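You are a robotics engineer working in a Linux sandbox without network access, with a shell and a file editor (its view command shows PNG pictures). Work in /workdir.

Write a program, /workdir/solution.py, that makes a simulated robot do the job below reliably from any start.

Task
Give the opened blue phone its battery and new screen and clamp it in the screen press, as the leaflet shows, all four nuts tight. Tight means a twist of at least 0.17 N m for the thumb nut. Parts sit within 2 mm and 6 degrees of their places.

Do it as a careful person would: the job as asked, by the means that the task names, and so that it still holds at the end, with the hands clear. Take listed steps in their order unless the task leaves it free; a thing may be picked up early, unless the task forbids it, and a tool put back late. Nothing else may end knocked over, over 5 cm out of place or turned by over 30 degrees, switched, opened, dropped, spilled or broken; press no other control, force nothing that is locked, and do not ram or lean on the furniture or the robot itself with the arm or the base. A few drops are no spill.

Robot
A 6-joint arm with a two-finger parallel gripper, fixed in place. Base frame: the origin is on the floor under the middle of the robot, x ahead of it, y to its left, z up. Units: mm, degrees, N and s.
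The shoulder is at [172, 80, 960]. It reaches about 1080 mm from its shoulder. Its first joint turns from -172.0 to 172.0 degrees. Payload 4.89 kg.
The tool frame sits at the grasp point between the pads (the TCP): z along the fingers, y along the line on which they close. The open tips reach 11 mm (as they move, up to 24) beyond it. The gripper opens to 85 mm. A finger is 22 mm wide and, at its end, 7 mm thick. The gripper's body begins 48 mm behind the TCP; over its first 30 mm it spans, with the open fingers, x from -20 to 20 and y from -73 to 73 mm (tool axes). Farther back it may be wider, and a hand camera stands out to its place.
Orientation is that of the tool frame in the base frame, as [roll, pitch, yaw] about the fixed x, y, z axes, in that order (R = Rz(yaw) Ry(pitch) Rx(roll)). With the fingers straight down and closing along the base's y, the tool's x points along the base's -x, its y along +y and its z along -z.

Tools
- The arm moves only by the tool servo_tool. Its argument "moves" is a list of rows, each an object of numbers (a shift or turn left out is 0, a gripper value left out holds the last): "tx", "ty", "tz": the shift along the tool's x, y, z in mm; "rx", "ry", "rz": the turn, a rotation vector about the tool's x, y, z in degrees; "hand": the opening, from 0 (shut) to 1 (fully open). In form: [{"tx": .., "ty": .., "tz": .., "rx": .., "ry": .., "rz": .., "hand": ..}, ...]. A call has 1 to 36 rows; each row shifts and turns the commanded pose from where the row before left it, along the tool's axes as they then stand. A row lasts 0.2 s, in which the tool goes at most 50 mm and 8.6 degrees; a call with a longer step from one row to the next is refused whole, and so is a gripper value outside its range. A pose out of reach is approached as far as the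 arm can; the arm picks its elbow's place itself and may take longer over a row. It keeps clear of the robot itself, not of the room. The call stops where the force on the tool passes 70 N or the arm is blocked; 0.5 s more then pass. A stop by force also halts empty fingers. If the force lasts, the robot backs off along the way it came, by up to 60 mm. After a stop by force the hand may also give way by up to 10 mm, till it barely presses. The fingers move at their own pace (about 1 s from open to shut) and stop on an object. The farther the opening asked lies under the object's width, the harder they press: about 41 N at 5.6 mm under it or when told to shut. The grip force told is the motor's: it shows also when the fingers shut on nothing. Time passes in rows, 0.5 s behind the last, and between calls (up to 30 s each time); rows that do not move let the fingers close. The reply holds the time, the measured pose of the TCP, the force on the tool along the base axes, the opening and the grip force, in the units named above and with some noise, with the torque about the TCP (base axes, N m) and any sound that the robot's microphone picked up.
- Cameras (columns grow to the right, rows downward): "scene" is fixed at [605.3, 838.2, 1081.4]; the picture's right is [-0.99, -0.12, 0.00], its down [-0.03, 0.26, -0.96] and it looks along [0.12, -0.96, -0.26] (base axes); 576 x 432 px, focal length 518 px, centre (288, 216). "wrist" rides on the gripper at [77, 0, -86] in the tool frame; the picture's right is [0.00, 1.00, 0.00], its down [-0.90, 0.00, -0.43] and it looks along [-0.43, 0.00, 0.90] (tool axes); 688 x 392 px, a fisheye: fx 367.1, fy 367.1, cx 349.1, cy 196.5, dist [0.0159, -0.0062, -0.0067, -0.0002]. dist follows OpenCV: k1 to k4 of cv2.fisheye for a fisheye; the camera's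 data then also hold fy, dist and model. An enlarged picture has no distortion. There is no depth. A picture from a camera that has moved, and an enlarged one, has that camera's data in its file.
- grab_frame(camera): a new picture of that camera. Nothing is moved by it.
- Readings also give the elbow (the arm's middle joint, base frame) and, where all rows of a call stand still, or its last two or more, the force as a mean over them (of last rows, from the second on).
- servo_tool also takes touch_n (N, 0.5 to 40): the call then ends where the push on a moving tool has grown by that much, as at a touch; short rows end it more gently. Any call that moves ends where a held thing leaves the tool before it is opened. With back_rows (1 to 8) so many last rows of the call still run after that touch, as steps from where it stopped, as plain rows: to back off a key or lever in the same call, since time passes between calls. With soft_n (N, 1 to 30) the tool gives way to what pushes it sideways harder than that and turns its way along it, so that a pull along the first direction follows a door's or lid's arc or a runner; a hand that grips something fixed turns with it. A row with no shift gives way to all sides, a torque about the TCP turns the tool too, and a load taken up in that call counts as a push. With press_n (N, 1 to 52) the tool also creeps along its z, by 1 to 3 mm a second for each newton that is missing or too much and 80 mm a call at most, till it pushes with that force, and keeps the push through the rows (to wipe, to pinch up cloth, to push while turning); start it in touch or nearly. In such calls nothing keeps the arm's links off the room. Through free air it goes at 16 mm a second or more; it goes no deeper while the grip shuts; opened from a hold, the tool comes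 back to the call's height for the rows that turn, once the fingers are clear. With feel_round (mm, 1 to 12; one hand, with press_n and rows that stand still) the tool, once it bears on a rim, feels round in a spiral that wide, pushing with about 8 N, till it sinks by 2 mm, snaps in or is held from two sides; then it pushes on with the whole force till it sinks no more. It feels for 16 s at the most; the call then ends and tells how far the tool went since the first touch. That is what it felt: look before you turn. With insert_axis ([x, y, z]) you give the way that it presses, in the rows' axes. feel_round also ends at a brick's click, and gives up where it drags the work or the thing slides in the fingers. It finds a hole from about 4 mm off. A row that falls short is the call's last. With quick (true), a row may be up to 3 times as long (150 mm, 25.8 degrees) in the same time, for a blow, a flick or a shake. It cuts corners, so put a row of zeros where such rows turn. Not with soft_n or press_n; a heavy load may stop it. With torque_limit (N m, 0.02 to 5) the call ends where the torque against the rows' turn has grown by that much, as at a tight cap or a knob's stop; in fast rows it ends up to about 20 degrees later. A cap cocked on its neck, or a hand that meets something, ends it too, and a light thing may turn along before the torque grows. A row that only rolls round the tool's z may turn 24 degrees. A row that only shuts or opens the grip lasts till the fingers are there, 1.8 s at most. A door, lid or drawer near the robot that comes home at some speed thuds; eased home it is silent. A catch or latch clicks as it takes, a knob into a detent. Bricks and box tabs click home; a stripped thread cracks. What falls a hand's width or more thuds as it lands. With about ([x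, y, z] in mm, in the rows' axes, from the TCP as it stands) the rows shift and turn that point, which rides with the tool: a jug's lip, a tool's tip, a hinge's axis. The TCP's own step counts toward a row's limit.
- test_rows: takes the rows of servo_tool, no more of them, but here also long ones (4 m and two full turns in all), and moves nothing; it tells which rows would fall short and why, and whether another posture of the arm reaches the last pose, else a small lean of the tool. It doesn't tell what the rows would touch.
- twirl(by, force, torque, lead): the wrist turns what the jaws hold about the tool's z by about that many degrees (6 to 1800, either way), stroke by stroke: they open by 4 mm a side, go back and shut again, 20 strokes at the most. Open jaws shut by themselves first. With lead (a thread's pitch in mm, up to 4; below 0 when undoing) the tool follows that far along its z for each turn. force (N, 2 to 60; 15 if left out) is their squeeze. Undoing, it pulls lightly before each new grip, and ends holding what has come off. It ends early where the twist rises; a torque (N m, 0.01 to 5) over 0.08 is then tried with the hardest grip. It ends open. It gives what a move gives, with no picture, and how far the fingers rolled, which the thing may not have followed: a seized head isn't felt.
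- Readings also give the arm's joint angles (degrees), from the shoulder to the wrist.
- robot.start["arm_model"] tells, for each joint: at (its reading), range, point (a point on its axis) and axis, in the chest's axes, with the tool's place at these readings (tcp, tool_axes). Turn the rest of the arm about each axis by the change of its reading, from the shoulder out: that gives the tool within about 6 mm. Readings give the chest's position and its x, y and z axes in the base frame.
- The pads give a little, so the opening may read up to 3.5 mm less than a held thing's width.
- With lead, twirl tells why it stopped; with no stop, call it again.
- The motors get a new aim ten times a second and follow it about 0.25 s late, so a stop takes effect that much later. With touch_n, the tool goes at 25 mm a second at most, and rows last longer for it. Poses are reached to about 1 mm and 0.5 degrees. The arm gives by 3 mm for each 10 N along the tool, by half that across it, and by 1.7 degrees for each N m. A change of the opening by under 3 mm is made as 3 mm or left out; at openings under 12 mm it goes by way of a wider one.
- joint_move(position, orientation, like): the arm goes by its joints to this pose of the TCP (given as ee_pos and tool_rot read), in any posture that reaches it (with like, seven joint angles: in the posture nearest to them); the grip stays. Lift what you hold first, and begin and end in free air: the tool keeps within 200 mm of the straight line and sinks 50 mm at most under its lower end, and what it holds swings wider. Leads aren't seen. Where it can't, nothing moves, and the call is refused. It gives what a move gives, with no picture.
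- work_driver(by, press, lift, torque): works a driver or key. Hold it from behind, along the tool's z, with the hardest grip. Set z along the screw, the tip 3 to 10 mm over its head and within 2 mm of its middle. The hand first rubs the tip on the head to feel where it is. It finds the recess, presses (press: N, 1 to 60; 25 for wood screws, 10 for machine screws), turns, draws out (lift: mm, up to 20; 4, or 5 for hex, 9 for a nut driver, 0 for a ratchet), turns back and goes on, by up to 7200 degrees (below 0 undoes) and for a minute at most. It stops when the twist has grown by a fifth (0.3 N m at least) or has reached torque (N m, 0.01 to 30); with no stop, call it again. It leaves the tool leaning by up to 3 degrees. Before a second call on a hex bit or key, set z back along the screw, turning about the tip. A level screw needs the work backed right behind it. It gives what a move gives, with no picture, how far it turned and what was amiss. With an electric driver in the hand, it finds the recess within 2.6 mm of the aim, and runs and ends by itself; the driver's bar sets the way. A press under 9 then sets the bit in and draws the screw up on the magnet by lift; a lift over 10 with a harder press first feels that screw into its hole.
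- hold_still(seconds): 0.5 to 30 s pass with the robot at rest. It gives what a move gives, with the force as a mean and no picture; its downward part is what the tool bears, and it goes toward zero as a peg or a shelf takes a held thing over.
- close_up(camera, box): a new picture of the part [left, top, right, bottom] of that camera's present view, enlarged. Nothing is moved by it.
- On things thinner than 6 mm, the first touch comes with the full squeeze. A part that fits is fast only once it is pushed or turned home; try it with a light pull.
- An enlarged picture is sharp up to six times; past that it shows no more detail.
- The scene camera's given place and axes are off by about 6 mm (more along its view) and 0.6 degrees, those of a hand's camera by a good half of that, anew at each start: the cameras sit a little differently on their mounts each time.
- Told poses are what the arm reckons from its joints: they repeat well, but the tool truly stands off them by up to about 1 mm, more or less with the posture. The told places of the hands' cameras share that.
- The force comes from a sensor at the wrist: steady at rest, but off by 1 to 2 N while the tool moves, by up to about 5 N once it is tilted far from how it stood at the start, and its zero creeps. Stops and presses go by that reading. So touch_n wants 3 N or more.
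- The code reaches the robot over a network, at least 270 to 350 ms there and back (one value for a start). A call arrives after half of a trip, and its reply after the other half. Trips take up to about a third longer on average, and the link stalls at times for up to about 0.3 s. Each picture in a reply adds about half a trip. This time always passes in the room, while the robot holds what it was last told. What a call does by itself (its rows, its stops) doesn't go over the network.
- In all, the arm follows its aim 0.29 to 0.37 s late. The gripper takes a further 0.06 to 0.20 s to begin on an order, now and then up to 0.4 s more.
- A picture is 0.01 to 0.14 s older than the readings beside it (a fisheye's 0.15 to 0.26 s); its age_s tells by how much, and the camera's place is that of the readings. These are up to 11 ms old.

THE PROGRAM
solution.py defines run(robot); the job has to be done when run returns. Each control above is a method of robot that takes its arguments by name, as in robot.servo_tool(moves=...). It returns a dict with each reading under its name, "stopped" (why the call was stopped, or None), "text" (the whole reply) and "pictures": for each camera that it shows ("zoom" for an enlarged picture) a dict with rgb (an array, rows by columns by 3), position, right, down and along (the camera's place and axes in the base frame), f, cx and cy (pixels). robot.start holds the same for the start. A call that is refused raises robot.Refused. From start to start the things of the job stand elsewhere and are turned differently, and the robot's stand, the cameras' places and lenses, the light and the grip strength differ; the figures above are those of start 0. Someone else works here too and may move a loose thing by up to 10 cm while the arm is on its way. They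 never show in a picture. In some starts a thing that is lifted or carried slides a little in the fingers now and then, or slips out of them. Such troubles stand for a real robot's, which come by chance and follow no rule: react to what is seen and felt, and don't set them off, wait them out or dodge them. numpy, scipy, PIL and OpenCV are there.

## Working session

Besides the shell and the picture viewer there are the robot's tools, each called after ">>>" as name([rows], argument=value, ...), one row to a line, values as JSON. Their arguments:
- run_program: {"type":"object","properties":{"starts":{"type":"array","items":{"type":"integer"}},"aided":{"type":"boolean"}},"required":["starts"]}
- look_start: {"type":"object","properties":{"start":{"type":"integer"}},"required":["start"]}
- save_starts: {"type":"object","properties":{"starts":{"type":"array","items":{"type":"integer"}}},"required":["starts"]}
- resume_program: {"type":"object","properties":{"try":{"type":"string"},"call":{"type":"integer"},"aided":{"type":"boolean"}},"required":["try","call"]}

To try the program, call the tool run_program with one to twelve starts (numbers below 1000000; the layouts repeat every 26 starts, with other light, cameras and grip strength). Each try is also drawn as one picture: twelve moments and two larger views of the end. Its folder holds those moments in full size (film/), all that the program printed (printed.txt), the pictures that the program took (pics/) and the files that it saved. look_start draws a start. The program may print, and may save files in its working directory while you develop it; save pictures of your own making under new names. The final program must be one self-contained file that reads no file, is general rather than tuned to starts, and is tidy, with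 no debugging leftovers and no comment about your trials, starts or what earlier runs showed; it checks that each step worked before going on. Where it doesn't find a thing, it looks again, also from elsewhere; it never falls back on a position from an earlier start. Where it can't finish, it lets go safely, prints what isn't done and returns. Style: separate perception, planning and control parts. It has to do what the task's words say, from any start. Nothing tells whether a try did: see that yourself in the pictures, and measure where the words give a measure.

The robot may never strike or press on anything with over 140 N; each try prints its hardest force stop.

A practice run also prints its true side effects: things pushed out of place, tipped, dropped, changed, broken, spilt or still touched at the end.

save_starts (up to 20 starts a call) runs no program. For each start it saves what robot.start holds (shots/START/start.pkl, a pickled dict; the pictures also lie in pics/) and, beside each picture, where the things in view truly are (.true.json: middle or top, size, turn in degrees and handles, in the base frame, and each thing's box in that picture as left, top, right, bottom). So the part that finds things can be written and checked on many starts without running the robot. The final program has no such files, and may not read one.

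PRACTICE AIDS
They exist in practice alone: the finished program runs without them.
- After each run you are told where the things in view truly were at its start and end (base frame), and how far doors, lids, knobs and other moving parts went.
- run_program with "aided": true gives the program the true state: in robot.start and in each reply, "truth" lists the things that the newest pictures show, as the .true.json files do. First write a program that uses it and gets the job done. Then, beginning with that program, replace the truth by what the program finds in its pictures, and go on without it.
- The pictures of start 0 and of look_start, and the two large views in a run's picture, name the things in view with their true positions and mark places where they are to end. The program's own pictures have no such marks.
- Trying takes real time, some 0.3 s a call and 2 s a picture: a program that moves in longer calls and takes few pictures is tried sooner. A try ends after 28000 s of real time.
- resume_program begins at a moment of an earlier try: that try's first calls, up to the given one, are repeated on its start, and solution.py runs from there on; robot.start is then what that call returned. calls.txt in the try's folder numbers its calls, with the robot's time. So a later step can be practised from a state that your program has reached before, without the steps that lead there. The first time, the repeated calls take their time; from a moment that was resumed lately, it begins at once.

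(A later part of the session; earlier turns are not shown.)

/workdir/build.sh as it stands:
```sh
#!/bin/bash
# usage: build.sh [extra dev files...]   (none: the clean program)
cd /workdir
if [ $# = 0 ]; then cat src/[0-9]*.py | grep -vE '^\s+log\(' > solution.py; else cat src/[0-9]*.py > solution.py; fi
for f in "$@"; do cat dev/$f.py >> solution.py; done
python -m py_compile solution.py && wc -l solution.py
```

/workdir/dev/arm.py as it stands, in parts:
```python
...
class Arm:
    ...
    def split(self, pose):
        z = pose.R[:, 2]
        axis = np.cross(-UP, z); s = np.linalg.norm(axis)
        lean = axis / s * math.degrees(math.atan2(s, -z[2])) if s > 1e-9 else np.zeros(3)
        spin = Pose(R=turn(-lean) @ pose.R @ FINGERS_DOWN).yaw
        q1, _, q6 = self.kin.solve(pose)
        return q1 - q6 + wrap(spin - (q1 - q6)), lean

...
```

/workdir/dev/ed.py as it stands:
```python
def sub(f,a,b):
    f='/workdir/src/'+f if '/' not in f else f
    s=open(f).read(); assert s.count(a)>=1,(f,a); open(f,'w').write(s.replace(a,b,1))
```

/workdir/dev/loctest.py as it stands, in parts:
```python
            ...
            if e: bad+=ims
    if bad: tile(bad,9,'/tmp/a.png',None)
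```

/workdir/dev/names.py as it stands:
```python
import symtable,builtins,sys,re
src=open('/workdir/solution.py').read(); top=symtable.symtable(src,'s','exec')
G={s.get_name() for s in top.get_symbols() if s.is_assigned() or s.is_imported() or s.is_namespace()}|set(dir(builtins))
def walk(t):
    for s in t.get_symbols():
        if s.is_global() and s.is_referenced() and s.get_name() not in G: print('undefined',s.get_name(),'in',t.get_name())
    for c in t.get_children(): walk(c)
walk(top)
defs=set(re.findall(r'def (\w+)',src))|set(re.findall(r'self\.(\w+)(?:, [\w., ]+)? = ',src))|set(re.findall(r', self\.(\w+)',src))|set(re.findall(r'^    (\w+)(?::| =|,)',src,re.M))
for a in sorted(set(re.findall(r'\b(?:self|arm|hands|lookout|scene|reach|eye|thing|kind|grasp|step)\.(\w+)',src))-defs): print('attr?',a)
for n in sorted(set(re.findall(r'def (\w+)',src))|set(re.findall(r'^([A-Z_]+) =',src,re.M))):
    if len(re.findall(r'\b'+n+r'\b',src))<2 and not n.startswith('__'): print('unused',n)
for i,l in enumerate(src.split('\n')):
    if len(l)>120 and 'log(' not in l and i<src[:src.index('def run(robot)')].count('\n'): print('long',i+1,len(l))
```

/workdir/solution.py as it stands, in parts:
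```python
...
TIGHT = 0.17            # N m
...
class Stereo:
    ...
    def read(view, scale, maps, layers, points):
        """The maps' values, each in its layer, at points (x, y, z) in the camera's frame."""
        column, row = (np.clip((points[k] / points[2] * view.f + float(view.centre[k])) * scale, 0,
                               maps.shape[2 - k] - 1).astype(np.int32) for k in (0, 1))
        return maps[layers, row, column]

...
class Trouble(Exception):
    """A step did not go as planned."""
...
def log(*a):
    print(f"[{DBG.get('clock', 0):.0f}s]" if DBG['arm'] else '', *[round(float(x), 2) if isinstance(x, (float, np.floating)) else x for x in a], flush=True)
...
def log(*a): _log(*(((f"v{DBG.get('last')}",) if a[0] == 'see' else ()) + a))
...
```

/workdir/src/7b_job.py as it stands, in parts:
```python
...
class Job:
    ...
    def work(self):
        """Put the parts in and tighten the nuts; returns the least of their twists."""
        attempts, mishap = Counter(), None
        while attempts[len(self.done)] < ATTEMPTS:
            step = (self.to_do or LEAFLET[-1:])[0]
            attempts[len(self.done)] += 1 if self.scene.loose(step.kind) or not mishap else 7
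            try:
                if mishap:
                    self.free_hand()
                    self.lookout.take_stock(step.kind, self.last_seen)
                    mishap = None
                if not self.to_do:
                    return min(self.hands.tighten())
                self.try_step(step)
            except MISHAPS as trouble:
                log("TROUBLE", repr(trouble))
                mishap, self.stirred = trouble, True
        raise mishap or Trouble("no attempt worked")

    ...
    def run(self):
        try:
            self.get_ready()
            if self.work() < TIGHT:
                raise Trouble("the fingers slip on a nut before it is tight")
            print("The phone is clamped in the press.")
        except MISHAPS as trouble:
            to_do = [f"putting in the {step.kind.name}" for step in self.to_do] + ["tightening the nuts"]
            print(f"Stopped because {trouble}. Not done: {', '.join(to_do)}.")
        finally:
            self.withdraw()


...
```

```bash
cd /workdir && python - <<'E'
exec(open('dev/ed.py').read())
sub('src/7b_job.py', """                log("TROUBLE", repr(trouble))
                mishap, self.stirred""", """                log("TROUBLE", repr(trouble))
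                print(f"Looking again because {trouble}.")
                mishap, self.stirred""")
sub('src/7b_job.py', """            if self.work() < TIGHT:
                raise Trouble("the fingers slip on a nut before it is tight")
            print("The phone is clamped in the press.")""", """            twist = self.work()
            if twist < TIGHT:
                raise Trouble("the fingers slip on a nut before it is tight")
            print(f"The phone is clamped in the press, with at least {twist:.2f} N m on each nut.")""")
E
./build.sh && python dev/names.py; grep -nE "log\(|DBG|pickle|open\(|truth" solution.py; rm -rf src_v29; cp -r src src_v29; md5sum solution.py
```

```text
2271 solution.py
undefined self in top
undefined but in top
attr? STRIDE
attr? max
221:# A colour is a range each of log(red / green), log(blue / green) and log brightness against the mat's.
416:        self.log = cv2.GaussianBlur(np.log(self.rgb.astype(np.float32) + 20), (0, 0), 0.8)
a8c92599c96549bcae4ede7c17590ae4  solution.py
```

>>> run_program(starts=[84,85,86,87,88,89,90,91,92,93,94,95])

```text
start 84: the program ran to its end; ended at 3383 s after 1758 calls; force stops 0; side effects: none; picture: runs/034_start84/film.png
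truly, at the start (base frame, mm): press base middle [851.0, -138.0, 775.0], turned 89.0 degrees; end stop middle [820.0, -363.0, 757.0], turned -95.0 degrees; end stop middle [906.0, -278.0, 757.0], turned -72.0 degrees; thick pad middle [959.0, -10.0, 746.0], turned 117.0 degrees; top pad middle [803.0, 12.0, 746.0], turned -80.0 degrees; opened phone middle [960.0, 104.0, 746.0], turned -78.0 degrees; flat battery middle [747.0, 212.0, 756.0], turned -82.0 degrees; new screen middle [760.0, 127.0, 755.0], turned -82.0 degrees; press plate middle [934.0, 223.0, 746.0], turned 127.0 degrees; clamp bar middle [986.0, -217.0, 747.0], turned 87.0 degrees; clamp bar middle [1017.0, -434.0, 747.0], turned 71.0 degrees; thumb nut middle [883.0, -348.0, 749.0], turned -73.0 degrees; thumb nut middle [693.0, -207.0, 749.0], turned 69.0 degrees; thumb nut middle [731.0, -366.0, 749.0], turned 68.0 degrees; thumb nut middle [883.0, -424.0, 749.0], turned -141.0 degrees; parts board middle [754.0, 164.0, 748.0], turned -82.0 degrees
truly, at the end (base frame, mm): press base middle [851.0, -138.0, 775.0], turned 89.0 degrees; end stop middle [916.0, -139.0, 771.0], turned -91.0 degrees; end stop middle [786.0, -137.0, 771.0], turned 89.0 degrees; thick pad middle [851.0, -138.0, 760.0], turned 89.0 degrees; top pad middle [852.0, -139.0, 777.0], turned -91.0 degrees; opened phone middle [852.0, -139.0, 768.0], turned 89.0 degrees; press plate middle [852.0, -138.0, 785.0], turned 89.0 degrees; clamp bar middle [819.0, -138.0, 794.0], turned -91.0 degrees; clamp bar middle [884.0, -139.0, 794.0], turned 89.0 degrees; thumb nut middle [883.0, -93.0, 806.0], turned -91.0 degrees; thumb nut middle [882.0, -183.0, 806.0], turned 22.0 degrees; thumb nut middle [818.0, -183.0, 806.0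], turned -144.0 degrees; thumb nut middle [819.0, -93.0, 806.0], turned 72.0 degrees; leaflet middle [1184.0, -95.0, 875.0], turned -90.0 degrees; parts board middle [754.0, 164.0, 748.0], turned -82.0 degrees; lens arm middle [906.0, -578.0, 753.0], turned -90.0 degrees
Looking again because the part slipped out of the fingers.
Looking again because the part slipped out of the fingers.
Looking again because the part slipped out of the fingers.
Looking again because the part slipped out of the fingers.
Looking again because the clamp bar is no longer under the hand.
Looking again because the part slipped out of the fingers.
Looking again because the part slipped out of the fingers.
The phone is clamped in the press, with at least 0.17 N m on each nut.

start 85: the program ran to its end; ended at 2223 s after 1336 calls; force stops 0; side effects: none; picture: runs/034_start85/film.png
truly, at the start (base frame, mm): press base middle [552.0, -548.0, 775.0], turned -136.0 degrees; end stop middle [663.0, -640.0, 757.0], turned 176.0 degrees; end stop middle [375.0, -839.0, 757.0], turned -47.0 degrees; thick pad middle [674.0, -497.0, 746.0], turned -145.0 degrees; top pad middle [547.0, -378.0, 746.0], turned -134.0 degrees; opened phone middle [765.0, -436.0, 746.0], turned -136.0 degrees; flat battery middle [683.0, -226.0, 756.0], turned -119.0 degrees; new screen middle [642.0, -301.0, 755.0], turned -119.0 degrees; press plate middle [848.0, -372.0, 746.0], turned -150.0 degrees; clamp bar middle [396.0, -443.0, 747.0], turned 7.0 degrees; clamp bar middle [306.0, -557.0, 747.0], turned -145.0 degrees; thumb nut middle [402.0, -642.0, 749.0], turned 162.0 degrees; thumb nut middle [551.0, -707.0, 749.0], turned -101.0 degrees; thumb nut middle [358.0,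 -716.0, 749.0], turned -80.0 degrees; thumb nut middle [467.0, -684.0, 749.0], turned 34.0 degrees; parts board middle [660.0, -268.0, 748.0], turned -119.0 degrees
truly, at the end (base frame, mm): press base middle [552.0, -548.0, 775.0], turned -136.0 degrees; end stop middle [507.0, -501.0, 771.0], turned 44.0 degrees; end stop middle [598.0, -595.0, 771.0], turned -136.0 degrees; thick pad middle [552.0, -548.0, 760.0], turned -136.0 degrees; top pad middle [552.0, -547.0, 777.0], turned -136.0 degrees; opened phone middle [553.0, -548.0, 768.0], turned -136.0 degrees; press plate middle [552.0, -548.0, 785.0], turned -136.0 degrees; clamp bar middle [575.0, -570.0, 794.0], turned -136.0 degrees; clamp bar middle [531.0, -525.0, 794.0], turned -136.0 degrees; thumb nut middle [542.0, -602.0, 806.0], turned 129.0 degrees; thumb nut middle [498.0, -556.0, 806.0], turned -134.0 degrees; thumb nut middle [562.0, -494.0, 806.0], turned -114.0 degrees; thumb nut middle [607.0, -540.0, 806.0], turned -3.0 degrees; leaflet middle [833.0, -740.0, 875.0], turned -125.0 degrees; parts board middle [660.0, -268.0, 748.0], turned -119.0 degrees; burnt heater middle [905.0, -290.0, 780.0], turned -135.0 degrees
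The phone is clamped in the press, with at least 0.20 N m on each nut.

start 86: the program ran to its end; ended at 1388 s after 643 calls; force stops 0; side effects: none; picture: runs/034_start86/film.png
truly, at the start (base frame, mm): press base middle [876.0, -162.0, 775.0], turned -95.0 degrees; end stop middle [698.0, -254.0, 757.0], turned 147.0 degrees; end stop middle [713.0, -383.0, 757.0], turned -106.0 degrees; thick pad middle [966.0, -33.0, 746.0], turned 102.0 degrees; top pad middle [696.0, -32.0, 746.0], turned -95.0 degrees; opened phone middle [930.0, 63.0, 746.0], turned -90.0 degrees; flat battery middle [753.0, 160.0, 756.0], turned -85.0 degrees; new screen middle [759.0, 74.0, 755.0], turned -85.0 degrees; press plate middle [968.0, 142.0, 746.0], turned -88.0 degrees; clamp bar middle [873.0, -314.0, 747.0], turned -102.0 degrees; clamp bar middle [960.0, -360.0, 747.0], turned 68.0 degrees; thumb nut middle [797.0, -496.0, 748.0], turned -173.0 degrees; thumb nut middle [781.0, -268.0, 749.0], turned -131.0 degrees; thumb nut middle [714.0, -179.0, 749.0], turned 40.0 degrees; thumb nut middle [883.0, -406.0, 749.0], turned -91.0 degrees
truly, at the end (base frame, mm): press base middle [876.0, -162.0, 775.0], turned -95.0 degrees; end stop middle [811.0, -157.0, 771.0], turned 85.0 degrees; end stop middle [941.0, -168.0, 771.0], turned -95.0 degrees; thick pad middle [876.0, -162.0, 760.0], turned 85.0 degrees; top pad middle [876.0, -162.0, 777.0], turned -95.0 degrees; opened phone middle [876.0, -163.0, 768.0], turned -95.0 degrees; press plate middle [876.0, -163.0, 785.0], turned -95.0 degrees; clamp bar middle [908.0, -165.0, 794.0], turned -95.0 degrees; clamp bar middle [844.0, -160.0, 794.0], turned -95.0 degrees; thumb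 nut middle [911.0, -120.0, 806.0], turned -111.0 degrees; thumb nut middle [848.0, -115.0, 806.0], turned -140.0 degrees; thumb nut middle [904.0, -210.0, 806.0], turned -8.0 degrees; thumb nut middle [840.0, -205.0, 806.0], turned -106.0 degrees; leaflet middle [1182.0, -148.0, 875.0], turned -84.0 degrees; parts board middle [756.0, 112.0, 748.0], turned -85.0 degrees
The phone is clamped in the press, with at least 0.24 N m on each nut.

start 87: the program ran to its end; ended at 2170 s after 1228 calls; force stops 0; side effects: none; picture: runs/034_start87/film.png
truly, at the start (base frame, mm): press base middle [853.0, -95.0, 775.0], turned 3.0 degrees; end stop middle [856.0, -346.0, 757.0], turned -40.0 degrees; end stop middle [976.0, -230.0, 757.0], turned 47.0 degrees; thick pad middle [882.0, 69.0, 746.0], turned -86.0 degrees; top pad middle [665.0, -117.0, 746.0], turned 4.0 degrees; opened phone middle [869.0, 158.0, 746.0], turned -96.0 degrees; flat battery middle [683.0, 162.0, 756.0], turned -86.0 degrees; new screen middle [689.0, 76.0, 755.0], turned -86.0 degrees; press plate middle [945.0, 270.0, 746.0], turned -180.0 degrees; clamp bar middle [659.0, -352.0, 747.0], turned 14.0 degrees; clamp bar middle [759.0, -362.0, 747.0], turned 72.0 degrees; thumb nut middle [795.0, -238.0, 749.0], turned -112.0 degrees; thumb nut middle [658.0, -223.0, 749.0], turned -175.0 degrees; thumb nut middle [972.0, -111.0, 749.0], turned -141.0 degrees; thumb nut middle [939.0, -310.0, 749.0], turned 27.0 degrees; zoom lens middle [690.0, -554.0, 789.0], turned -90.0 degrees
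truly, at the end (base frame, mm): press base middle [853.0, -94.0, 775.0], turned 3.0 degrees; end stop middle [857.0, -159.0, 771.0], turned -177.0 degrees; end stop middle [850.0, -29.0, 771.0], turned 4.0 degrees; thick pad middle [854.0, -95.0, 760.0], turned -177.0 degrees; top pad middle [854.0, -95.0, 777.0], turned 3.0 degrees; opened phone middle [854.0, -94.0, 768.0], turned 3.0 degrees; press plate middle [853.0, -94.0, 785.0], turned 3.0 degrees; clamp bar middle [852.0, -62.0, 794.0], turned 3.0 degrees; clamp bar middle [856.0, -126.0, 794.0], turned -177.0 degrees; thumb nut middle [810.0, -129.0, 806.0], turned -154.0 degrees; thumb nut middle [896.0, -60.0, 806.0], turned 175.0 degrees; thumb nut middle [807.0, -65.0, 806.0], turned 173.0 degrees; thumb nut middle [900.0, -124.0, 806.0], turned -14.0 degrees; parts board middle [687.0, 114.0, 748.0], turned -86.0 degrees; leaflet middle [1154.0, 47.0, 875.0], turned -89.0 degrees; lens arm middle [856.0, -528.0, 753.0], turned -90.0 degrees
The phone is clamped in the press, with at least 0.23 N m on each nut.

start 88: the program ran to its end; ended at 1475 s after 678 calls; force stops 0; side effects: none; picture: runs/034_start88/film.png
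truly, at the start (base frame, mm): press base middle [865.0, -84.0, 775.0], turned -81.0 degrees; end stop middle [647.0, -224.0, 757.0], turned 46.0 degrees; end stop middle [944.0, -326.0, 757.0], turned 50.0 degrees; thick pad middle [886.0, 52.0, 746.0], turned 92.0 degrees; top pad middle [666.0, 55.0, 746.0], turned -63.0 degrees; opened phone middle [913.0, 155.0, 746.0], turned -86.0 degrees; flat battery middle [709.0, 294.0, 756.0], turned -101.0 degrees; new screen middle [693.0, 210.0, 755.0], turned -101.0 degrees; press plate middle [932.0, 272.0, 746.0], turned -118.0 degrees; clamp bar middle [762.0, -244.0, 747.0], turned 164.0 degrees; clamp bar middle [790.0, -334.0, 747.0], turned 6.0 degrees; thumb nut middle [798.0, 123.0, 749.0], turned -105.0 degrees; thumb nut middle [789.0, 65.0, 749.0], turned 2.0 degrees; thumb nut middle [665.0, -76.0, 749.0], turned -151.0 degrees; thumb nut middle [960.0, -195.0, 749.0], turned 56.0 degrees; parts board middle [700.0, 247.0, 748.0], turned -101.0 degrees
truly, at the end (base frame, mm): press base middle [865.0, -84.0, 775.0], turned -81.0 degrees; end stop middle [801.0, -95.0, 771.0], turned 99.0 degrees; end stop middle [930.0, -73.0, 771.0], turned -81.0 degrees; thick pad middle [866.0, -84.0, 760.0], turned 99.0 degrees; top pad middle [866.0, -84.0, 777.0], turned -81.0 degrees; opened phone middle [866.0, -84.0, 768.0], turned -81.0 degrees; press plate middle [866.0, -84.0, 785.0], turned -81.0 degrees; clamp bar middle [897.0, -79.0, 794.0], turned 99.0 degrees; clamp bar middle [834.0, -90.0, 794.0], turned -81.0 degrees; thumb nut middle [889.0, -34.0, 806.0], turned -171.0 degrees; thumb nut middle [826.0, -45.0, 806.0], turned -59.0 degrees; thumb nut middle [904.0, -123.0, 806.0], turned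 177.0 degrees; thumb nut middle [841.0, -133.0, 806.0], turned 27.0 degrees; leaflet middle [1146.0, -127.0, 875.0], turned -103.0 degrees
Looking again because the part slipped out of the fingers.
Looking again because the part slipped out of the fingers.
The phone is clamped in the press, with at least 0.26 N m on each nut.

start 89: the program ran to its end; ended at 1979 s after 898 calls; force stops 0; side effects: none; picture: runs/034_start89/film.png
truly, at the start (base frame, mm): press base middle [838.0, -201.0, 775.0], turned -90.0 degrees; end stop middle [1033.0, -382.0, 757.0], turned 89.0 degrees; end stop middle [818.0, -394.0, 757.0], turned -7.0 degrees; thick pad middle [978.0, -88.0, 746.0], turned -89.0 degrees; top pad middle [781.0, -80.0, 746.0], turned -91.0 degrees; opened phone middle [938.0, 9.0, 746.0], turned 82.0 degrees; flat battery middle [733.0, 111.0, 756.0], turned -76.0 degrees; new screen middle [753.0, 28.0, 755.0], turned -76.0 degrees; press plate middle [996.0, 96.0, 746.0], turned 89.0 degrees; clamp bar middle [797.0, -528.0, 747.0], turned 98.0 degrees; clamp bar middle [703.0, -339.0, 747.0], turned -82.0 degrees; thumb nut middle [926.0, -324.0, 749.0], turned -51.0 degrees; thumb nut middle [736.0, -447.0, 749.0], turned 127.0 degrees; thumb nut middle [778.0, -319.0, 749.0], turned -42.0 degrees; thumb nut middle [1034.0, -206.0, 749.0], turned -77.0 degrees; parts board middle [744.0, 65.0, 748.0], turned -76.0 degrees
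truly, at the end (base frame, mm): press base middle [838.0, -201.0, 775.0], turned -90.0 degrees; end stop middle [903.0, -201.0, 771.0], turned -90.0 degrees; end stop middle [773.0, -201.0, 771.0], turned 90.0 degrees; thick pad middle [839.0, -201.0, 760.0], turned -90.0 degrees; top pad middle [838.0, -201.0, 777.0], turned -90.0 degrees; opened phone middle [838.0, -201.0, 768.0], turned -90.0 degrees; press plate middle [837.0, -201.0, 785.0], turned 90.0 degrees; clamp bar middle [805.0, -201.0, 794.0], turned 90.0 degrees; clamp bar middle [870.0, -201.0, 794.0], turned 89.0 degrees; thumb nut middle [870.0, -156.0, 806.0], turned -97.0 degrees; thumb nut middle [806.0, -156.0, 806.0], turned 111.0 degrees; thumb nut middle [870.0, -246.0, 806.0], turned -88.0 degrees; thumb nut middle [806.0, -246.0, 806.0], turned -128.0 degrees; leaflet middle [1186.0, -204.0, 875.0], turned -89.0 degrees; parts board middle [744.0, 65.0, 748.0], turned -76.0 degrees
Looking again because the part slipped out of the fingers.
Looking again because the part slipped out of the fingers.
Looking again because the thick pad is no longer under the hand.
Looking again because the part slipped out of the fingers.
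Looking again because the part slipped out of the fingers.
The phone is clamped in the press, with at least 0.24 N m on each nut.

start 90: the program ran to its end; ended at 1635 s after 854 calls; force stops 0; side effects: none; picture: runs/034_start90/film.png
truly, at the start (base frame, mm): press base middle [877.0, -116.0, 775.0], turned -93.0 degrees; end stop middle [876.0, -314.0, 757.0], turned -144.0 degrees; end stop middle [858.0, -403.0, 757.0], turned -82.0 degrees; thick pad middle [948.0, 9.0, 746.0], turned 103.0 degrees; top pad middle [783.0, 20.0, 746.0], turned -96.0 degrees; opened phone middle [988.0, 113.0, 746.0], turned -84.0 degrees; flat battery middle [775.0, 221.0, 756.0], turned -111.0 degrees; new screen middle [744.0, 141.0, 755.0], turned -111.0 degrees; press plate middle [976.0, 243.0, 746.0], turned -102.0 degrees; clamp bar middle [759.0, -397.0, 747.0], turned -176.0 degrees; clamp bar middle [714.0, -143.0, 747.0], turned 131.0 degrees; thumb nut middle [988.0, -242.0, 749.0], turned -26.0 degrees; thumb nut middle [936.0, -241.0, 749.0], turned -172.0 degrees; thumb nut middle [774.0, -294.0, 749.0], turned -142.0 degrees; thumb nut middle [1040.0, -86.0, 749.0], turned 173.0 degrees; parts board middle [758.0, 176.0, 748.0], turned -111.0 degrees
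truly, at the end (base frame, mm): press base middle [877.0, -116.0, 775.0], turned -93.0 degrees; end stop middle [812.0, -113.0, 771.0], turned 87.0 degrees; end stop middle [942.0, -120.0, 771.0], turned -93.0 degrees; thick pad middle [877.0, -117.0, 760.0], turned 87.0 degrees; top pad middle [876.0, -117.0, 777.0], turned -93.0 degrees; opened phone middle [877.0, -117.0, 768.0], turned -93.0 degrees; press plate middle [877.0, -117.0, 785.0], turned -93.0 degrees; clamp bar middle [845.0, -115.0, 794.0], turned 87.0 degrees; clamp bar middle [909.0, -119.0, 794.0], turned 87.0 degrees; thumb nut middle [911.0, -73.0, 806.0], turned -64.0 degrees; thumb nut middle [847.0, -70.0, 806.0], turned 148.0 degrees; thumb nut middle [906.0, -163.0, 806.0], turned -155.0 degrees; thumb nut middle [842.0, -159.0, 806.0], turned 131.0 degrees; leaflet middle [1215.0, -106.0, 875.0], turned -78.0 degrees; parts board middle [758.0, 176.0, 748.0], turned -111.0 degrees; burnt heater middle [945.0, 335.0, 780.0], turned -90.0 degrees
The phone is clamped in the press, with at least 0.21 N m on each nut.

start 91: the program ran to its end; ended at 1722 s after 855 calls; force stops 0; side effects: none; picture: runs/034_start91/film.png
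truly, at the start (base frame, mm): press base middle [808.0, -216.0, 775.0], turned 67.0 degrees; end stop middle [633.0, -201.0, 757.0], turned -35.0 degrees; end stop middle [631.0, -310.0, 757.0], turned -179.0 degrees; thick pad middle [831.0, -76.0, 746.0], turned -88.0 degrees; top pad middle [612.0, -95.0, 746.0], turned -91.0 degrees; opened phone middle [828.0, 10.0, 746.0], turned -93.0 degrees; flat battery middle [669.0, 136.0, 756.0], turned -95.0 degrees; new screen middle [661.0, 50.0, 755.0], turned -95.0 degrees; press plate middle [1017.0, 86.0, 746.0], turned 67.0 degrees; clamp bar middle [664.0, -463.0, 747.0], turned -79.0 degrees; clamp bar middle [876.0, -361.0, 747.0], turned -179.0 degrees; thumb nut middle [898.0, -489.0, 749.0], turned 112.0 degrees; thumb nut middle [780.0, -396.0, 749.0], turned 81.0 degrees; thumb nut middle [821.0, -531.0, 749.0], turned 151.0 degrees; thumb nut middle [602.0, -491.0, 749.0], turned -78.0 degrees; air nozzle middle [780.0, 400.0, 930.0], turned -90.0 degrees
truly, at the end (base frame, mm): press base middle [797.0, -217.0, 775.0], turned 66.0 degrees; end stop middle [900.0, -266.0, 754.0], turned -115.0 degrees; end stop middle [735.0, -188.0, 778.0], turned 66.0 degrees; thick pad middle [795.0, -217.0, 760.0], turned -118.0 degrees; top pad middle [798.0, -220.0, 778.0], turned -118.0 degrees; opened phone middle [796.0, -218.0, 768.0], turned 64.0 degrees; new screen middle [796.0, -217.0, 772.0], turned 64.0 degrees; press plate middle [797.0, -220.0, 786.0], turned 63.0 degrees; clamp bar middle [768.0, -205.0, 795.0], turned -115.0 degrees; clamp bar middle [825.0, -230.0, 795.0], turned 66.0 degrees; thumb nut middle [844.0, -189.0, 807.0], turned -12.0 degrees; thumb nut middle [807.0, -271.0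, 806.0], turned 100.0 degrees; thumb nut middle [749.0, -245.0, 806.0], turned -20.0 degrees; thumb nut middle [786.0, -163.0, 807.0], turned -104.0 degrees; leaflet middle [1075.0, -212.0, 875.0], turned -91.0 degrees; parts board middle [664.0, 88.0, 748.0], turned -95.0 degrees
The phone is clamped in the press, with at least 0.21 N m on each nut.

start 92: the program ran to its end; ended at 1430 s after 647 calls; force stops 0; side effects: none; picture: runs/034_start92/film.png
truly, at the start (base frame, mm): press base middle [824.0, -152.0, 775.0], turned -90.0 degrees; end stop middle [869.0, -282.0, 757.0], turned -104.0 degrees; end stop middle [811.0, -483.0, 757.0], turned 17.0 degrees; thick pad middle [938.0, -34.0, 746.0], turned 81.0 degrees; top pad middle [658.0, -99.0, 746.0], turned -158.0 degrees; opened phone middle [905.0, 76.0, 746.0], turned -90.0 degrees; flat battery middle [714.0, 161.0, 756.0], turned -94.0 degrees; new screen middle [707.0, 75.0, 755.0], turned -94.0 degrees; press plate middle [877.0, 185.0, 746.0], turned -112.0 degrees; clamp bar middle [650.0, -299.0, 747.0], turned -35.0 degrees; clamp bar middle [1031.0, -390.0, 747.0], turned 85.0 degrees; thumb nut middle [882.0, -432.0, 749.0], turned -41.0 degrees; thumb nut middle [938.0, -413.0, 749.0], turned 91.0 degrees; thumb nut middle [783.0, -416.0, 749.0], turned 48.0 degrees; thumb nut middle [653.0, -392.0, 749.0], turned -60.0 degrees; zoom lens middle [690.0, -654.0, 789.0], turned -90.0 degrees
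truly, at the end (base frame, mm): press base middle [824.0, -152.0, 775.0], turned -90.0 degrees; end stop middle [758.0, -152.0, 771.0], turned 90.0 degrees; end stop middle [889.0, -152.0, 771.0], turned -90.0 degrees; thick pad middle [824.0, -152.0, 760.0], turned 90.0 degrees; top pad middle [824.0, -152.0, 777.0], turned -90.0 degrees; opened phone middle [824.0, -152.0, 768.0], turned -90.0 degrees; press plate middle [824.0, -152.0, 785.0], turned -90.0 degrees; clamp bar middle [856.0, -152.0, 794.0], turned -90.0 degrees; clamp bar middle [792.0, -152.0, 794.0], turned 90.0 degrees; thumb nut middle [856.0, -107.0, 806.0], turned -50.0 degrees; thumb nut middle [792.0, -197.0, 806.0], turned 58.0 degrees; thumb nut middle [792.0, -107.0, 806.0], turned 43.0 degrees; thumb nut middle [856.0, -197.0, 806.0], turned -68.0 degrees; parts board middle [710.0, 113.0, 748.0], turned -94.0 degrees; leaflet middle [1163.0, -63.0, 875.0], turned -80.0 degrees
The phone is clamped in the press, with at least 0.26 N m on each nut.

start 93: the program ran to its end; ended at 1459 s after 688 calls; force stops 0; side effects: none; picture: runs/034_start93/film.png
truly, at the start (base frame, mm): press base middle [858.0, -194.0, 775.0], turned -88.0 degrees; end stop middle [922.0, -386.0, 757.0], turned 44.0 degrees; end stop middle [680.0, -458.0, 757.0], turned 41.0 degrees; thick pad middle [843.0, -76.0, 746.0], turned -91.0 degrees; top pad middle [671.0, -162.0, 746.0], turned -89.0 degrees; opened phone middle [859.0, 30.0, 746.0], turned -77.0 degrees; flat battery middle [673.0, 99.0, 756.0], turned -84.0 degrees; new screen middle [682.0, 13.0, 755.0], turned -84.0 degrees; press plate middle [1003.0, 96.0, 746.0], turned -84.0 degrees; clamp bar middle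 [732.0, -367.0, 747.0], turned 36.0 degrees; clamp bar middle [683.0, -534.0, 747.0], turned 163.0 degrees; thumb nut middle [648.0, -342.0, 749.0], turned 101.0 degrees; thumb nut middle [673.0, -298.0, 749.0], turned -85.0 degrees; thumb nut middle [964.0, -320.0, 749.0], turned -25.0 degrees; thumb nut middle [956.0, -449.0, 749.0], turned 2.0 degrees; parts board middle [678.0, 51.0, 748.0], turned -84.0 degrees
truly, at the end (base frame, mm): press base middle [858.0, -194.0, 775.0], turned -88.0 degrees; end stop middle [923.0, -191.0, 771.0], turned -88.0 degrees; end stop middle [793.0, -197.0, 771.0], turned 93.0 degrees; thick pad middle [858.0, -194.0, 760.0], turned -87.0 degrees; top pad middle [858.0, -194.0, 777.0], turned -87.0 degrees; opened phone middle [858.0, -194.0, 768.0], turned -88.0 degrees; press plate middle [858.0, -194.0, 785.0], turned -88.0 degrees; clamp bar middle [889.0, -193.0, 794.0], turned -88.0 degrees; clamp bar middle [825.0, -195.0, 794.0], turned 92.0 degrees; thumb nut middle [891.0, -238.0, 806.0], turned 72.0 degrees; thumb nut middle [824.0, -150.0, 806.0], turned -130.0 degrees; thumb nut middle [888.0, -148.0, 806.0], turned -77.0 degrees; thumb nut middle [827.0, -240.0, 806.0], turned -24.0 degrees; leaflet middle [1143.0, -211.0, 875.0], turned -94.0 degrees; parts board middle [678.0, 51.0, 748.0], turned -84.0 degrees
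Looking again because the end stop is no longer under the hand.
The phone is clamped in the press, with at least 0.23 N m on each nut.

start 94: the program ran to its end; ended at 1721 s after 741 calls; force stops 0; side effects: none; picture: runs/034_start94/film.png
truly, at the start (base frame, mm): press base middle [763.0, -96.0, 775.0], turned -96.0 degrees; end stop middle [927.0, -131.0, 757.0], turned 28.0 degrees; end stop middle [652.0, -246.0, 757.0], turned 145.0 degrees; thick pad middle [855.0, 31.0, 746.0], turned -101.0 degrees; top pad middle [777.0, -287.0, 746.0], turned -152.0 degrees; opened phone middle [815.0, 122.0, 746.0], turned 92.0 degrees; flat battery middle [659.0, 191.0, 756.0], turned -108.0 degrees; new screen middle [633.0, 109.0, 755.0], turned -108.0 degrees; press plate middle [935.0, 235.0, 746.0], turned -91.0 degrees; clamp bar middle [611.0, -391.0, 747.0], turned 68.0 degrees; clamp bar middle [974.0, -406.0, 747.0], turned 136.0 degrees; thumb nut middle [889.0, -422.0, 749.0], turned 13.0 degrees; thumb nut middle [680.0, -410.0, 749.0], turned 156.0 degrees; thumb nut middle [580.0, -236.0, 749.0], turned 144.0 degrees; thumb nut middle [604.0, -88.0, 749.0], turned 172.0 degrees; parts board middle [644.0, 145.0, 748.0], turned -108.0 degrees
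truly, at the end (base frame, mm): press base middle [763.0, -96.0, 775.0], turned -96.0 degrees; end stop middle [828.0, -103.0, 771.0], turned -96.0 degrees; end stop middle [698.0, -89.0, 771.0], turned 84.0 degrees; thick pad middle [763.0, -96.0, 760.0], turned 84.0 degrees; top pad middle [764.0, -96.0, 777.0], turned -96.0 degrees; opened phone middle [764.0, -96.0, 768.0], turned -96.0 degrees; press plate middle [763.0, -96.0, 785.0], turned -96.0 degrees; clamp bar middle [795.0, -99.0, 794.0], turned 84.0 degrees; clamp bar middle [732.0, -93.0, 794.0], turned 84.0 degrees; thumb nut middle [726.0, -137.0, 806.0], turned -1.0 degrees; thumb nut middle [799.0, -54.0, 806.0], turned 134.0 degrees; thumb nut middle [736.0, -48.0, 806.0], turned 125.0 degrees; thumb nut middle [790.0, -144.0, 806.0], turned 137.0 degrees; leaflet middle [1108.0, -130.0, 875.0], turned -94.0 degrees; parts board middle [644.0, 145.0, 748.0], turned -108.0 degrees
Looking again because the part slipped out of the fingers.
Looking again because the part slipped out of the fingers.
Looking again because the part slipped out of the fingers.
The phone is clamped in the press, with at least 0.25 N m on each nut.

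start 95: the program ran to its end; ended at 1540 s after 658 calls; force stops 0; side effects: none; picture: runs/034_start95/film.png
truly, at the start (base frame, mm): press base middle [840.0, 104.0, 775.0], turned 92.0 degrees; end stop middle [735.0, -138.0, 757.0], turned 151.0 degrees; end stop middle [753.0, -231.0, 757.0], turned 66.0 degrees; thick pad middle [879.0, 225.0, 746.0], turned -86.0 degrees; top pad middle [626.0, 185.0, 746.0], turned -87.0 degrees; opened phone middle [793.0, 314.0, 746.0], turned -89.0 degrees; flat battery middle [626.0, 415.0, 756.0], turned -92.0 degrees; new screen middle [623.0, 329.0, 755.0], turned -92.0 degrees; press plate middle [847.0, 406.0, 746.0], turned -80.0 degrees; clamp bar middle [891.0, -204.0, 747.0], turned -127.0 degrees; clamp bar middle [608.0, -199.0, 747.0], turned 37.0 degrees; thumb nut middle [720.0, 241.0, 749.0], turned 76.0 degrees; thumb nut middle [597.0, -43.0, 749.0], turned 11.0 degrees; thumb nut middle [683.0, 32.0, 749.0], turned -76.0 degrees; thumb nut middle [697.0, 90.0, 749.0], turned 88.0 degrees; zoom lens middle [640.0, -404.0, 789.0], turned -90.0 degrees
truly, at the end (base frame, mm): press base middle [840.0, 103.0, 775.0], turned 92.0 degrees; end stop middle [905.0, 106.0, 771.0], turned -88.0 degrees; end stop middle [775.0, 101.0, 771.0], turned 93.0 degrees; thick pad middle [840.0, 103.0, 760.0], turned -88.0 degrees; top pad middle [840.0, 104.0, 777.0], turned -88.0 degrees; opened phone middle [840.0, 104.0, 768.0], turned 92.0 degrees; press plate middle [840.0, 104.0, 785.0], turned -87.0 degrees; clamp bar middle [871.0, 104.0, 794.0], turned 92.0 degrees; clamp bar middle [807.0, 102.0, 794.0], turned -88.0 degrees; thumb nut middle [870.0, 150.0, 806.0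], turned 47.0 degrees; thumb nut middle [806.0, 147.0, 806.0], turned 8.0 degrees; thumb nut middle [874.0, 60.0, 806.0], turned -114.0 degrees; thumb nut middle [810.0, 57.0, 806.0], turned 37.0 degrees; leaflet middle [1061.0, 217.0, 875.0], turned -91.0 degrees; parts board middle [624.0, 367.0, 748.0], turned -92.0 degrees
Looking again because the part slipped out of the fingers.
Looking again because the part slipped out of the fingers.
The phone is clamped in the press, with at least 0.25 N m on each nut.
```

View /workdir/runs/034_start91/film.png

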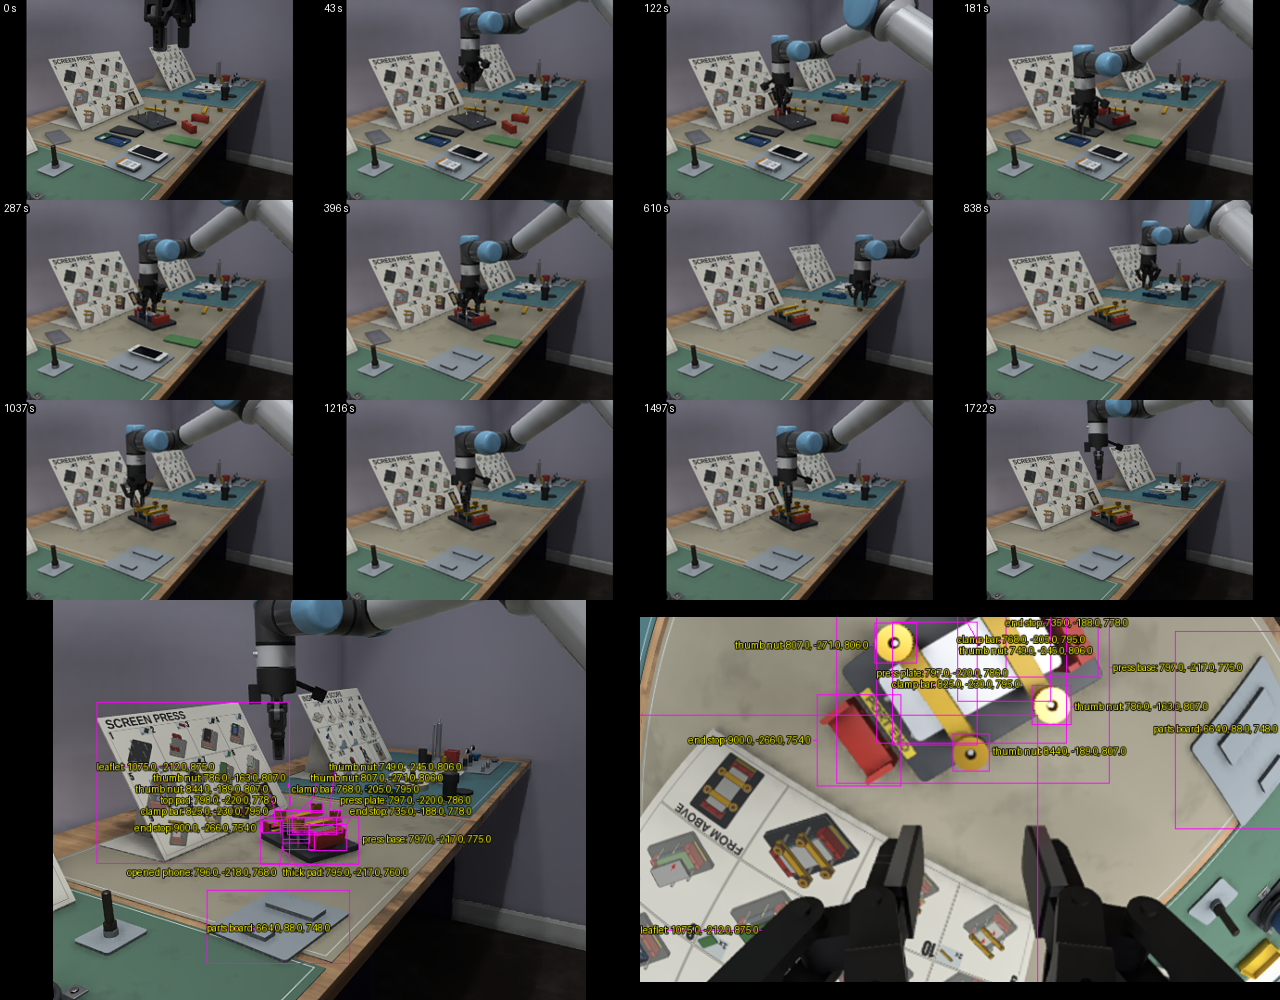

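```bash
cd /workdir; ls runs/034_start91 runs/034_start91/film; ls runs/034_start91/pics | wc -l; ls runs/034_start91/pics | head -20; cat runs/034_start91/printed.txt
```

```text
runs/034_start91:
calls.txt
film
film.png
pics
printed.txt
solution.py

runs/034_start91/film:
00_0s.png
01_43s.png
02_122s.png
03_181s.png
04_287s.png
05_396s.png
06_610s.png
07_838s.png
08_1037s.png
09_1216s.png
10_1497s.png
11_1722s.png
214
000_scene.json
000_scene.png
000_wrist.json
000_wrist.png
002_wrist.json
002_wrist.png
005_zoom.json
005_zoom.png
008_zoom.json
008_zoom.png
011_zoom.json
011_zoom.png
014_zoom.json
014_zoom.png
016_zoom.json
016_zoom.png
025_wrist.json
025_wrist.png
028_wrist.json
028_wrist.png
The phone is clamped in the press, with at least 0.21 N m on each nut.
```

```bash
cd /workdir && python - <<'E'
import glob,cv2,numpy as np
fs=sorted(glob.glob('runs/034_start91/pics/*_zoom.png'))+sorted(glob.glob('runs/034_start91/pics/*_wrist.png'))
fs=sorted(fs,key=lambda f:int(f.split('/')[-1].split('_')[0]))
print(len(fs),[f.split('/')[-1][:-4] for f in fs])
def sheet(fs,out,cols=8,s=200):
    ims=[]
    for f in fs:
        im=cv2.imread(f); k=s/max(im.shape[:2]); im=cv2.resize(im,None,fx=k,fy=k,interpolation=cv2.INTER_AREA); c=np.zeros((s,s,3),np.uint8); c[:im.shape[0],:im.shape[1]]=im
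        cv2.putText(c,f.split('/')[-1].split('_')[0],(2,14),0,.5,(0,255,255),2); ims.append(c)
    while len(ims)%cols: ims.append(ims[0]*0)
    cv2.imwrite(out,np.vstack([np.hstack(ims[i:i+cols]) for i in range(0,len(ims),cols)]))
sheet(fs[-48:],'/tmp/a.png')
E
```

```text
106 ['000_wrist', '002_wrist', '005_zoom', '008_zoom', '011_zoom', '014_zoom', '016_zoom', '025_wrist', '028_wrist', '031_wrist', '033_wrist', '036_wrist', '039_zoom', '043_zoom', '048_zoom', '051_zoom', '058_zoom', '062_zoom', '065_zoom', '071_zoom', '073_zoom', '080_zoom', '084_zoom', '087_zoom', '092_zoom', '094_zoom', '101_zoom', '105_zoom', '109_zoom', '114_zoom', '116_zoom', '124_zoom', '127_zoom', '131_zoom', '140_zoom', '142_zoom', '145_zoom', '163_zoom', '167_zoom', '170_zoom', '178_zoom', '185_zoom', '188_zoom', '195_zoom', '197_zoom', '199_zoom', '218_zoom', '221_zoom', '224_zoom', '228_zoom', '231_zoom', '237_zoom', '240_zoom', '244_zoom', '248_zoom', '254_zoom', '258_zoom', '262_zoom', '264_zoom', '275_zoom', '278_zoom', '281_zoom', '286_zoom', '288_zoom', '294_zoom', '296_zoom', '299_zoom', '304_zoom', '306_zoom', '312_zoom', '314_zoom', '318_zoom', '322_zoom', '324_zoom', '357_zoom', '359_zoom', '363_zoom', '367_zoom', '369_zoom', '402_zoom', '405_zoom', '408_zoom', '414_zoom', '420_zoom', '423_zoom', '427_zoom', '429_zoom', '462_zoom', '465_zoom', '468_zoom', '472_zoom', '479_zoom', '482_zoom', '486_zoom', '488_zoom', '523_zoom', '525_zoom', '555_zoom', '589_zoom', '631_zoom', '687_zoom', '733_zoom', '774_zoom', '813_zoom', '857_zoom', '887_zoom']
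```

View /tmp/a.png

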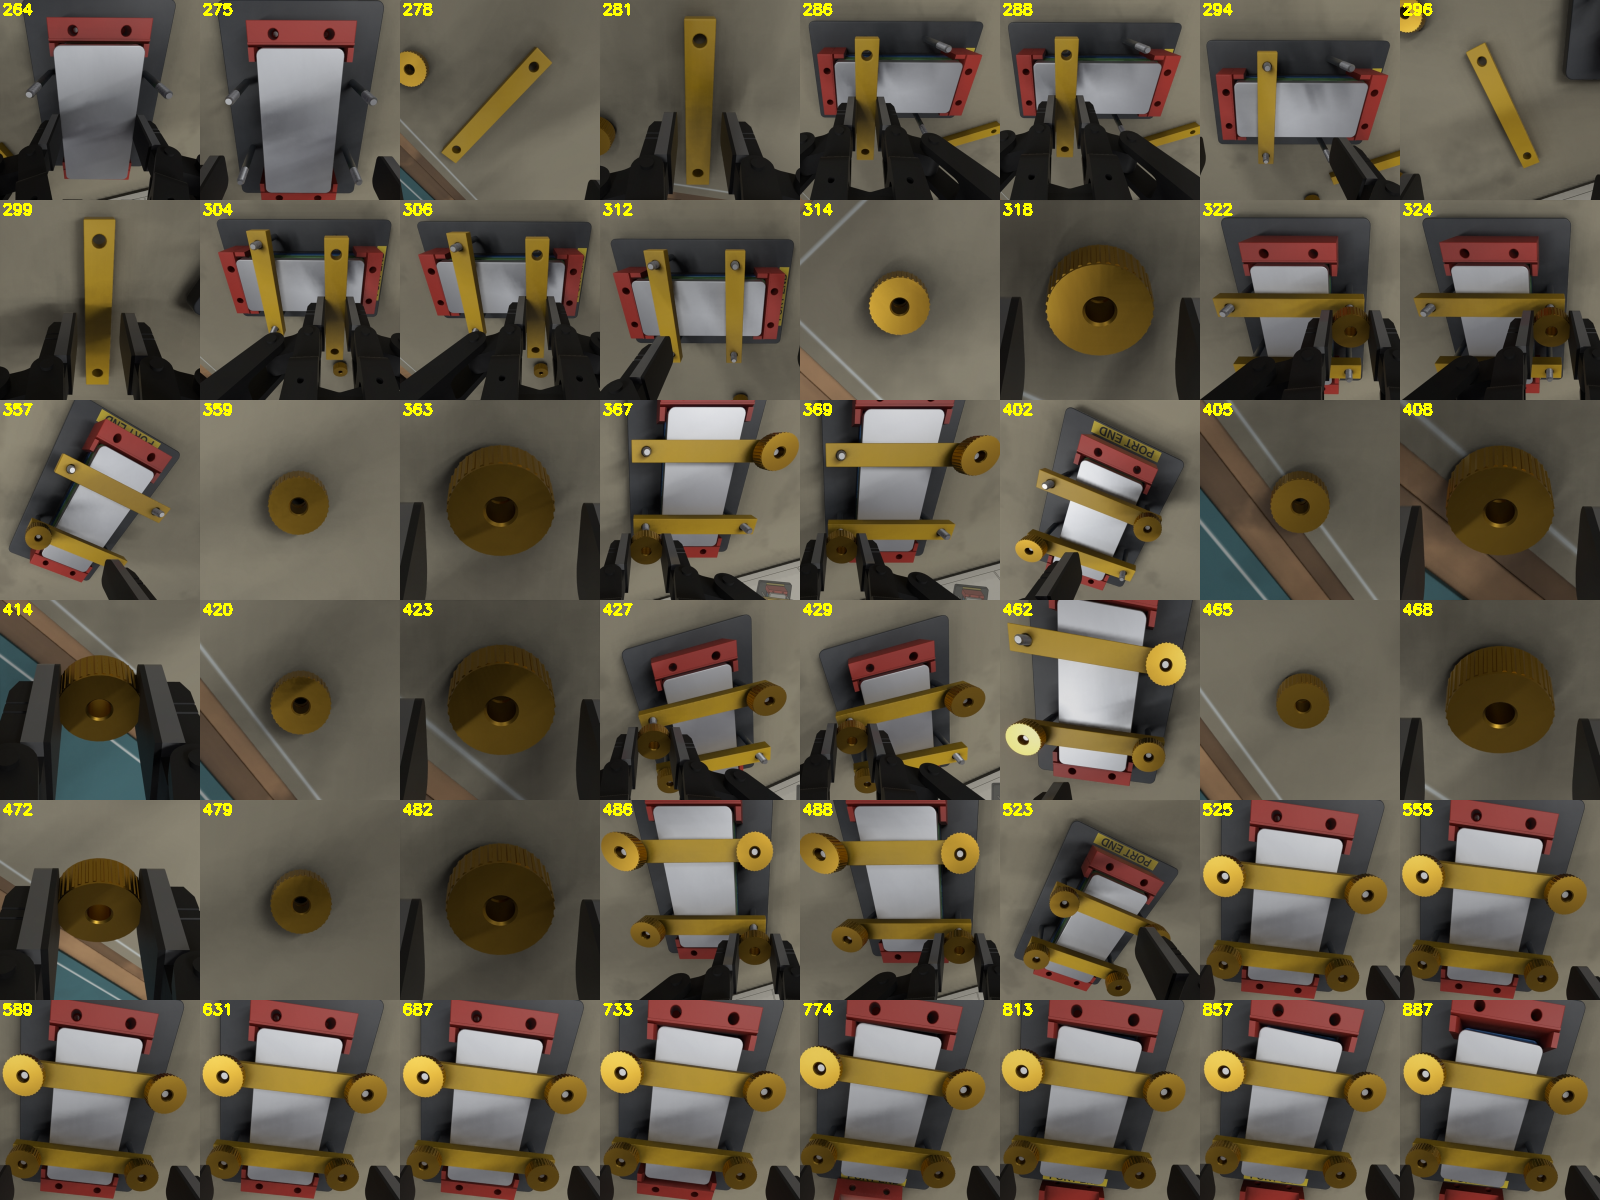

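```bash
cd /workdir && python - <<'E'
import cv2,numpy as np
ims=[cv2.resize(cv2.imread(f'runs/034_start91/pics/{n}_zoom.png'),(520,600),interpolation=cv2.INTER_AREA) for n in (525,687,733,774,813,887)]
cv2.imwrite('/tmp/a.png',np.vstack([np.hstack(ims[:3]),np.hstack(ims[3:])]))
E
awk '/close_up/{print}' runs/034_start91/calls.txt | tail -12; cat runs/034_start91/pics/733_zoom.json
```

```text
437 1008.7 s close_up
470 1093.8 s close_up
472 1100.5 s close_up
502 1150.8 s close_up
535 1205.6 s close_up
576 1269.5 s close_up
630 1350.7 s close_up
675 1421.4 s close_up
716 1489.4 s close_up
754 1552.1 s close_up
797 1621.1 s close_up
826 1671.9 s close_up
{"position": [744.2, -196.1, 947.1], "right": [0.2804, 0.9598, -0.0017], "down": [0.8644, -0.2518, 0.4352], "along": [0.4173, -0.1236, -0.9003], "f": 746.1, "cx": 287.9, "cy": 472.2, "age_s": 0.247}
```

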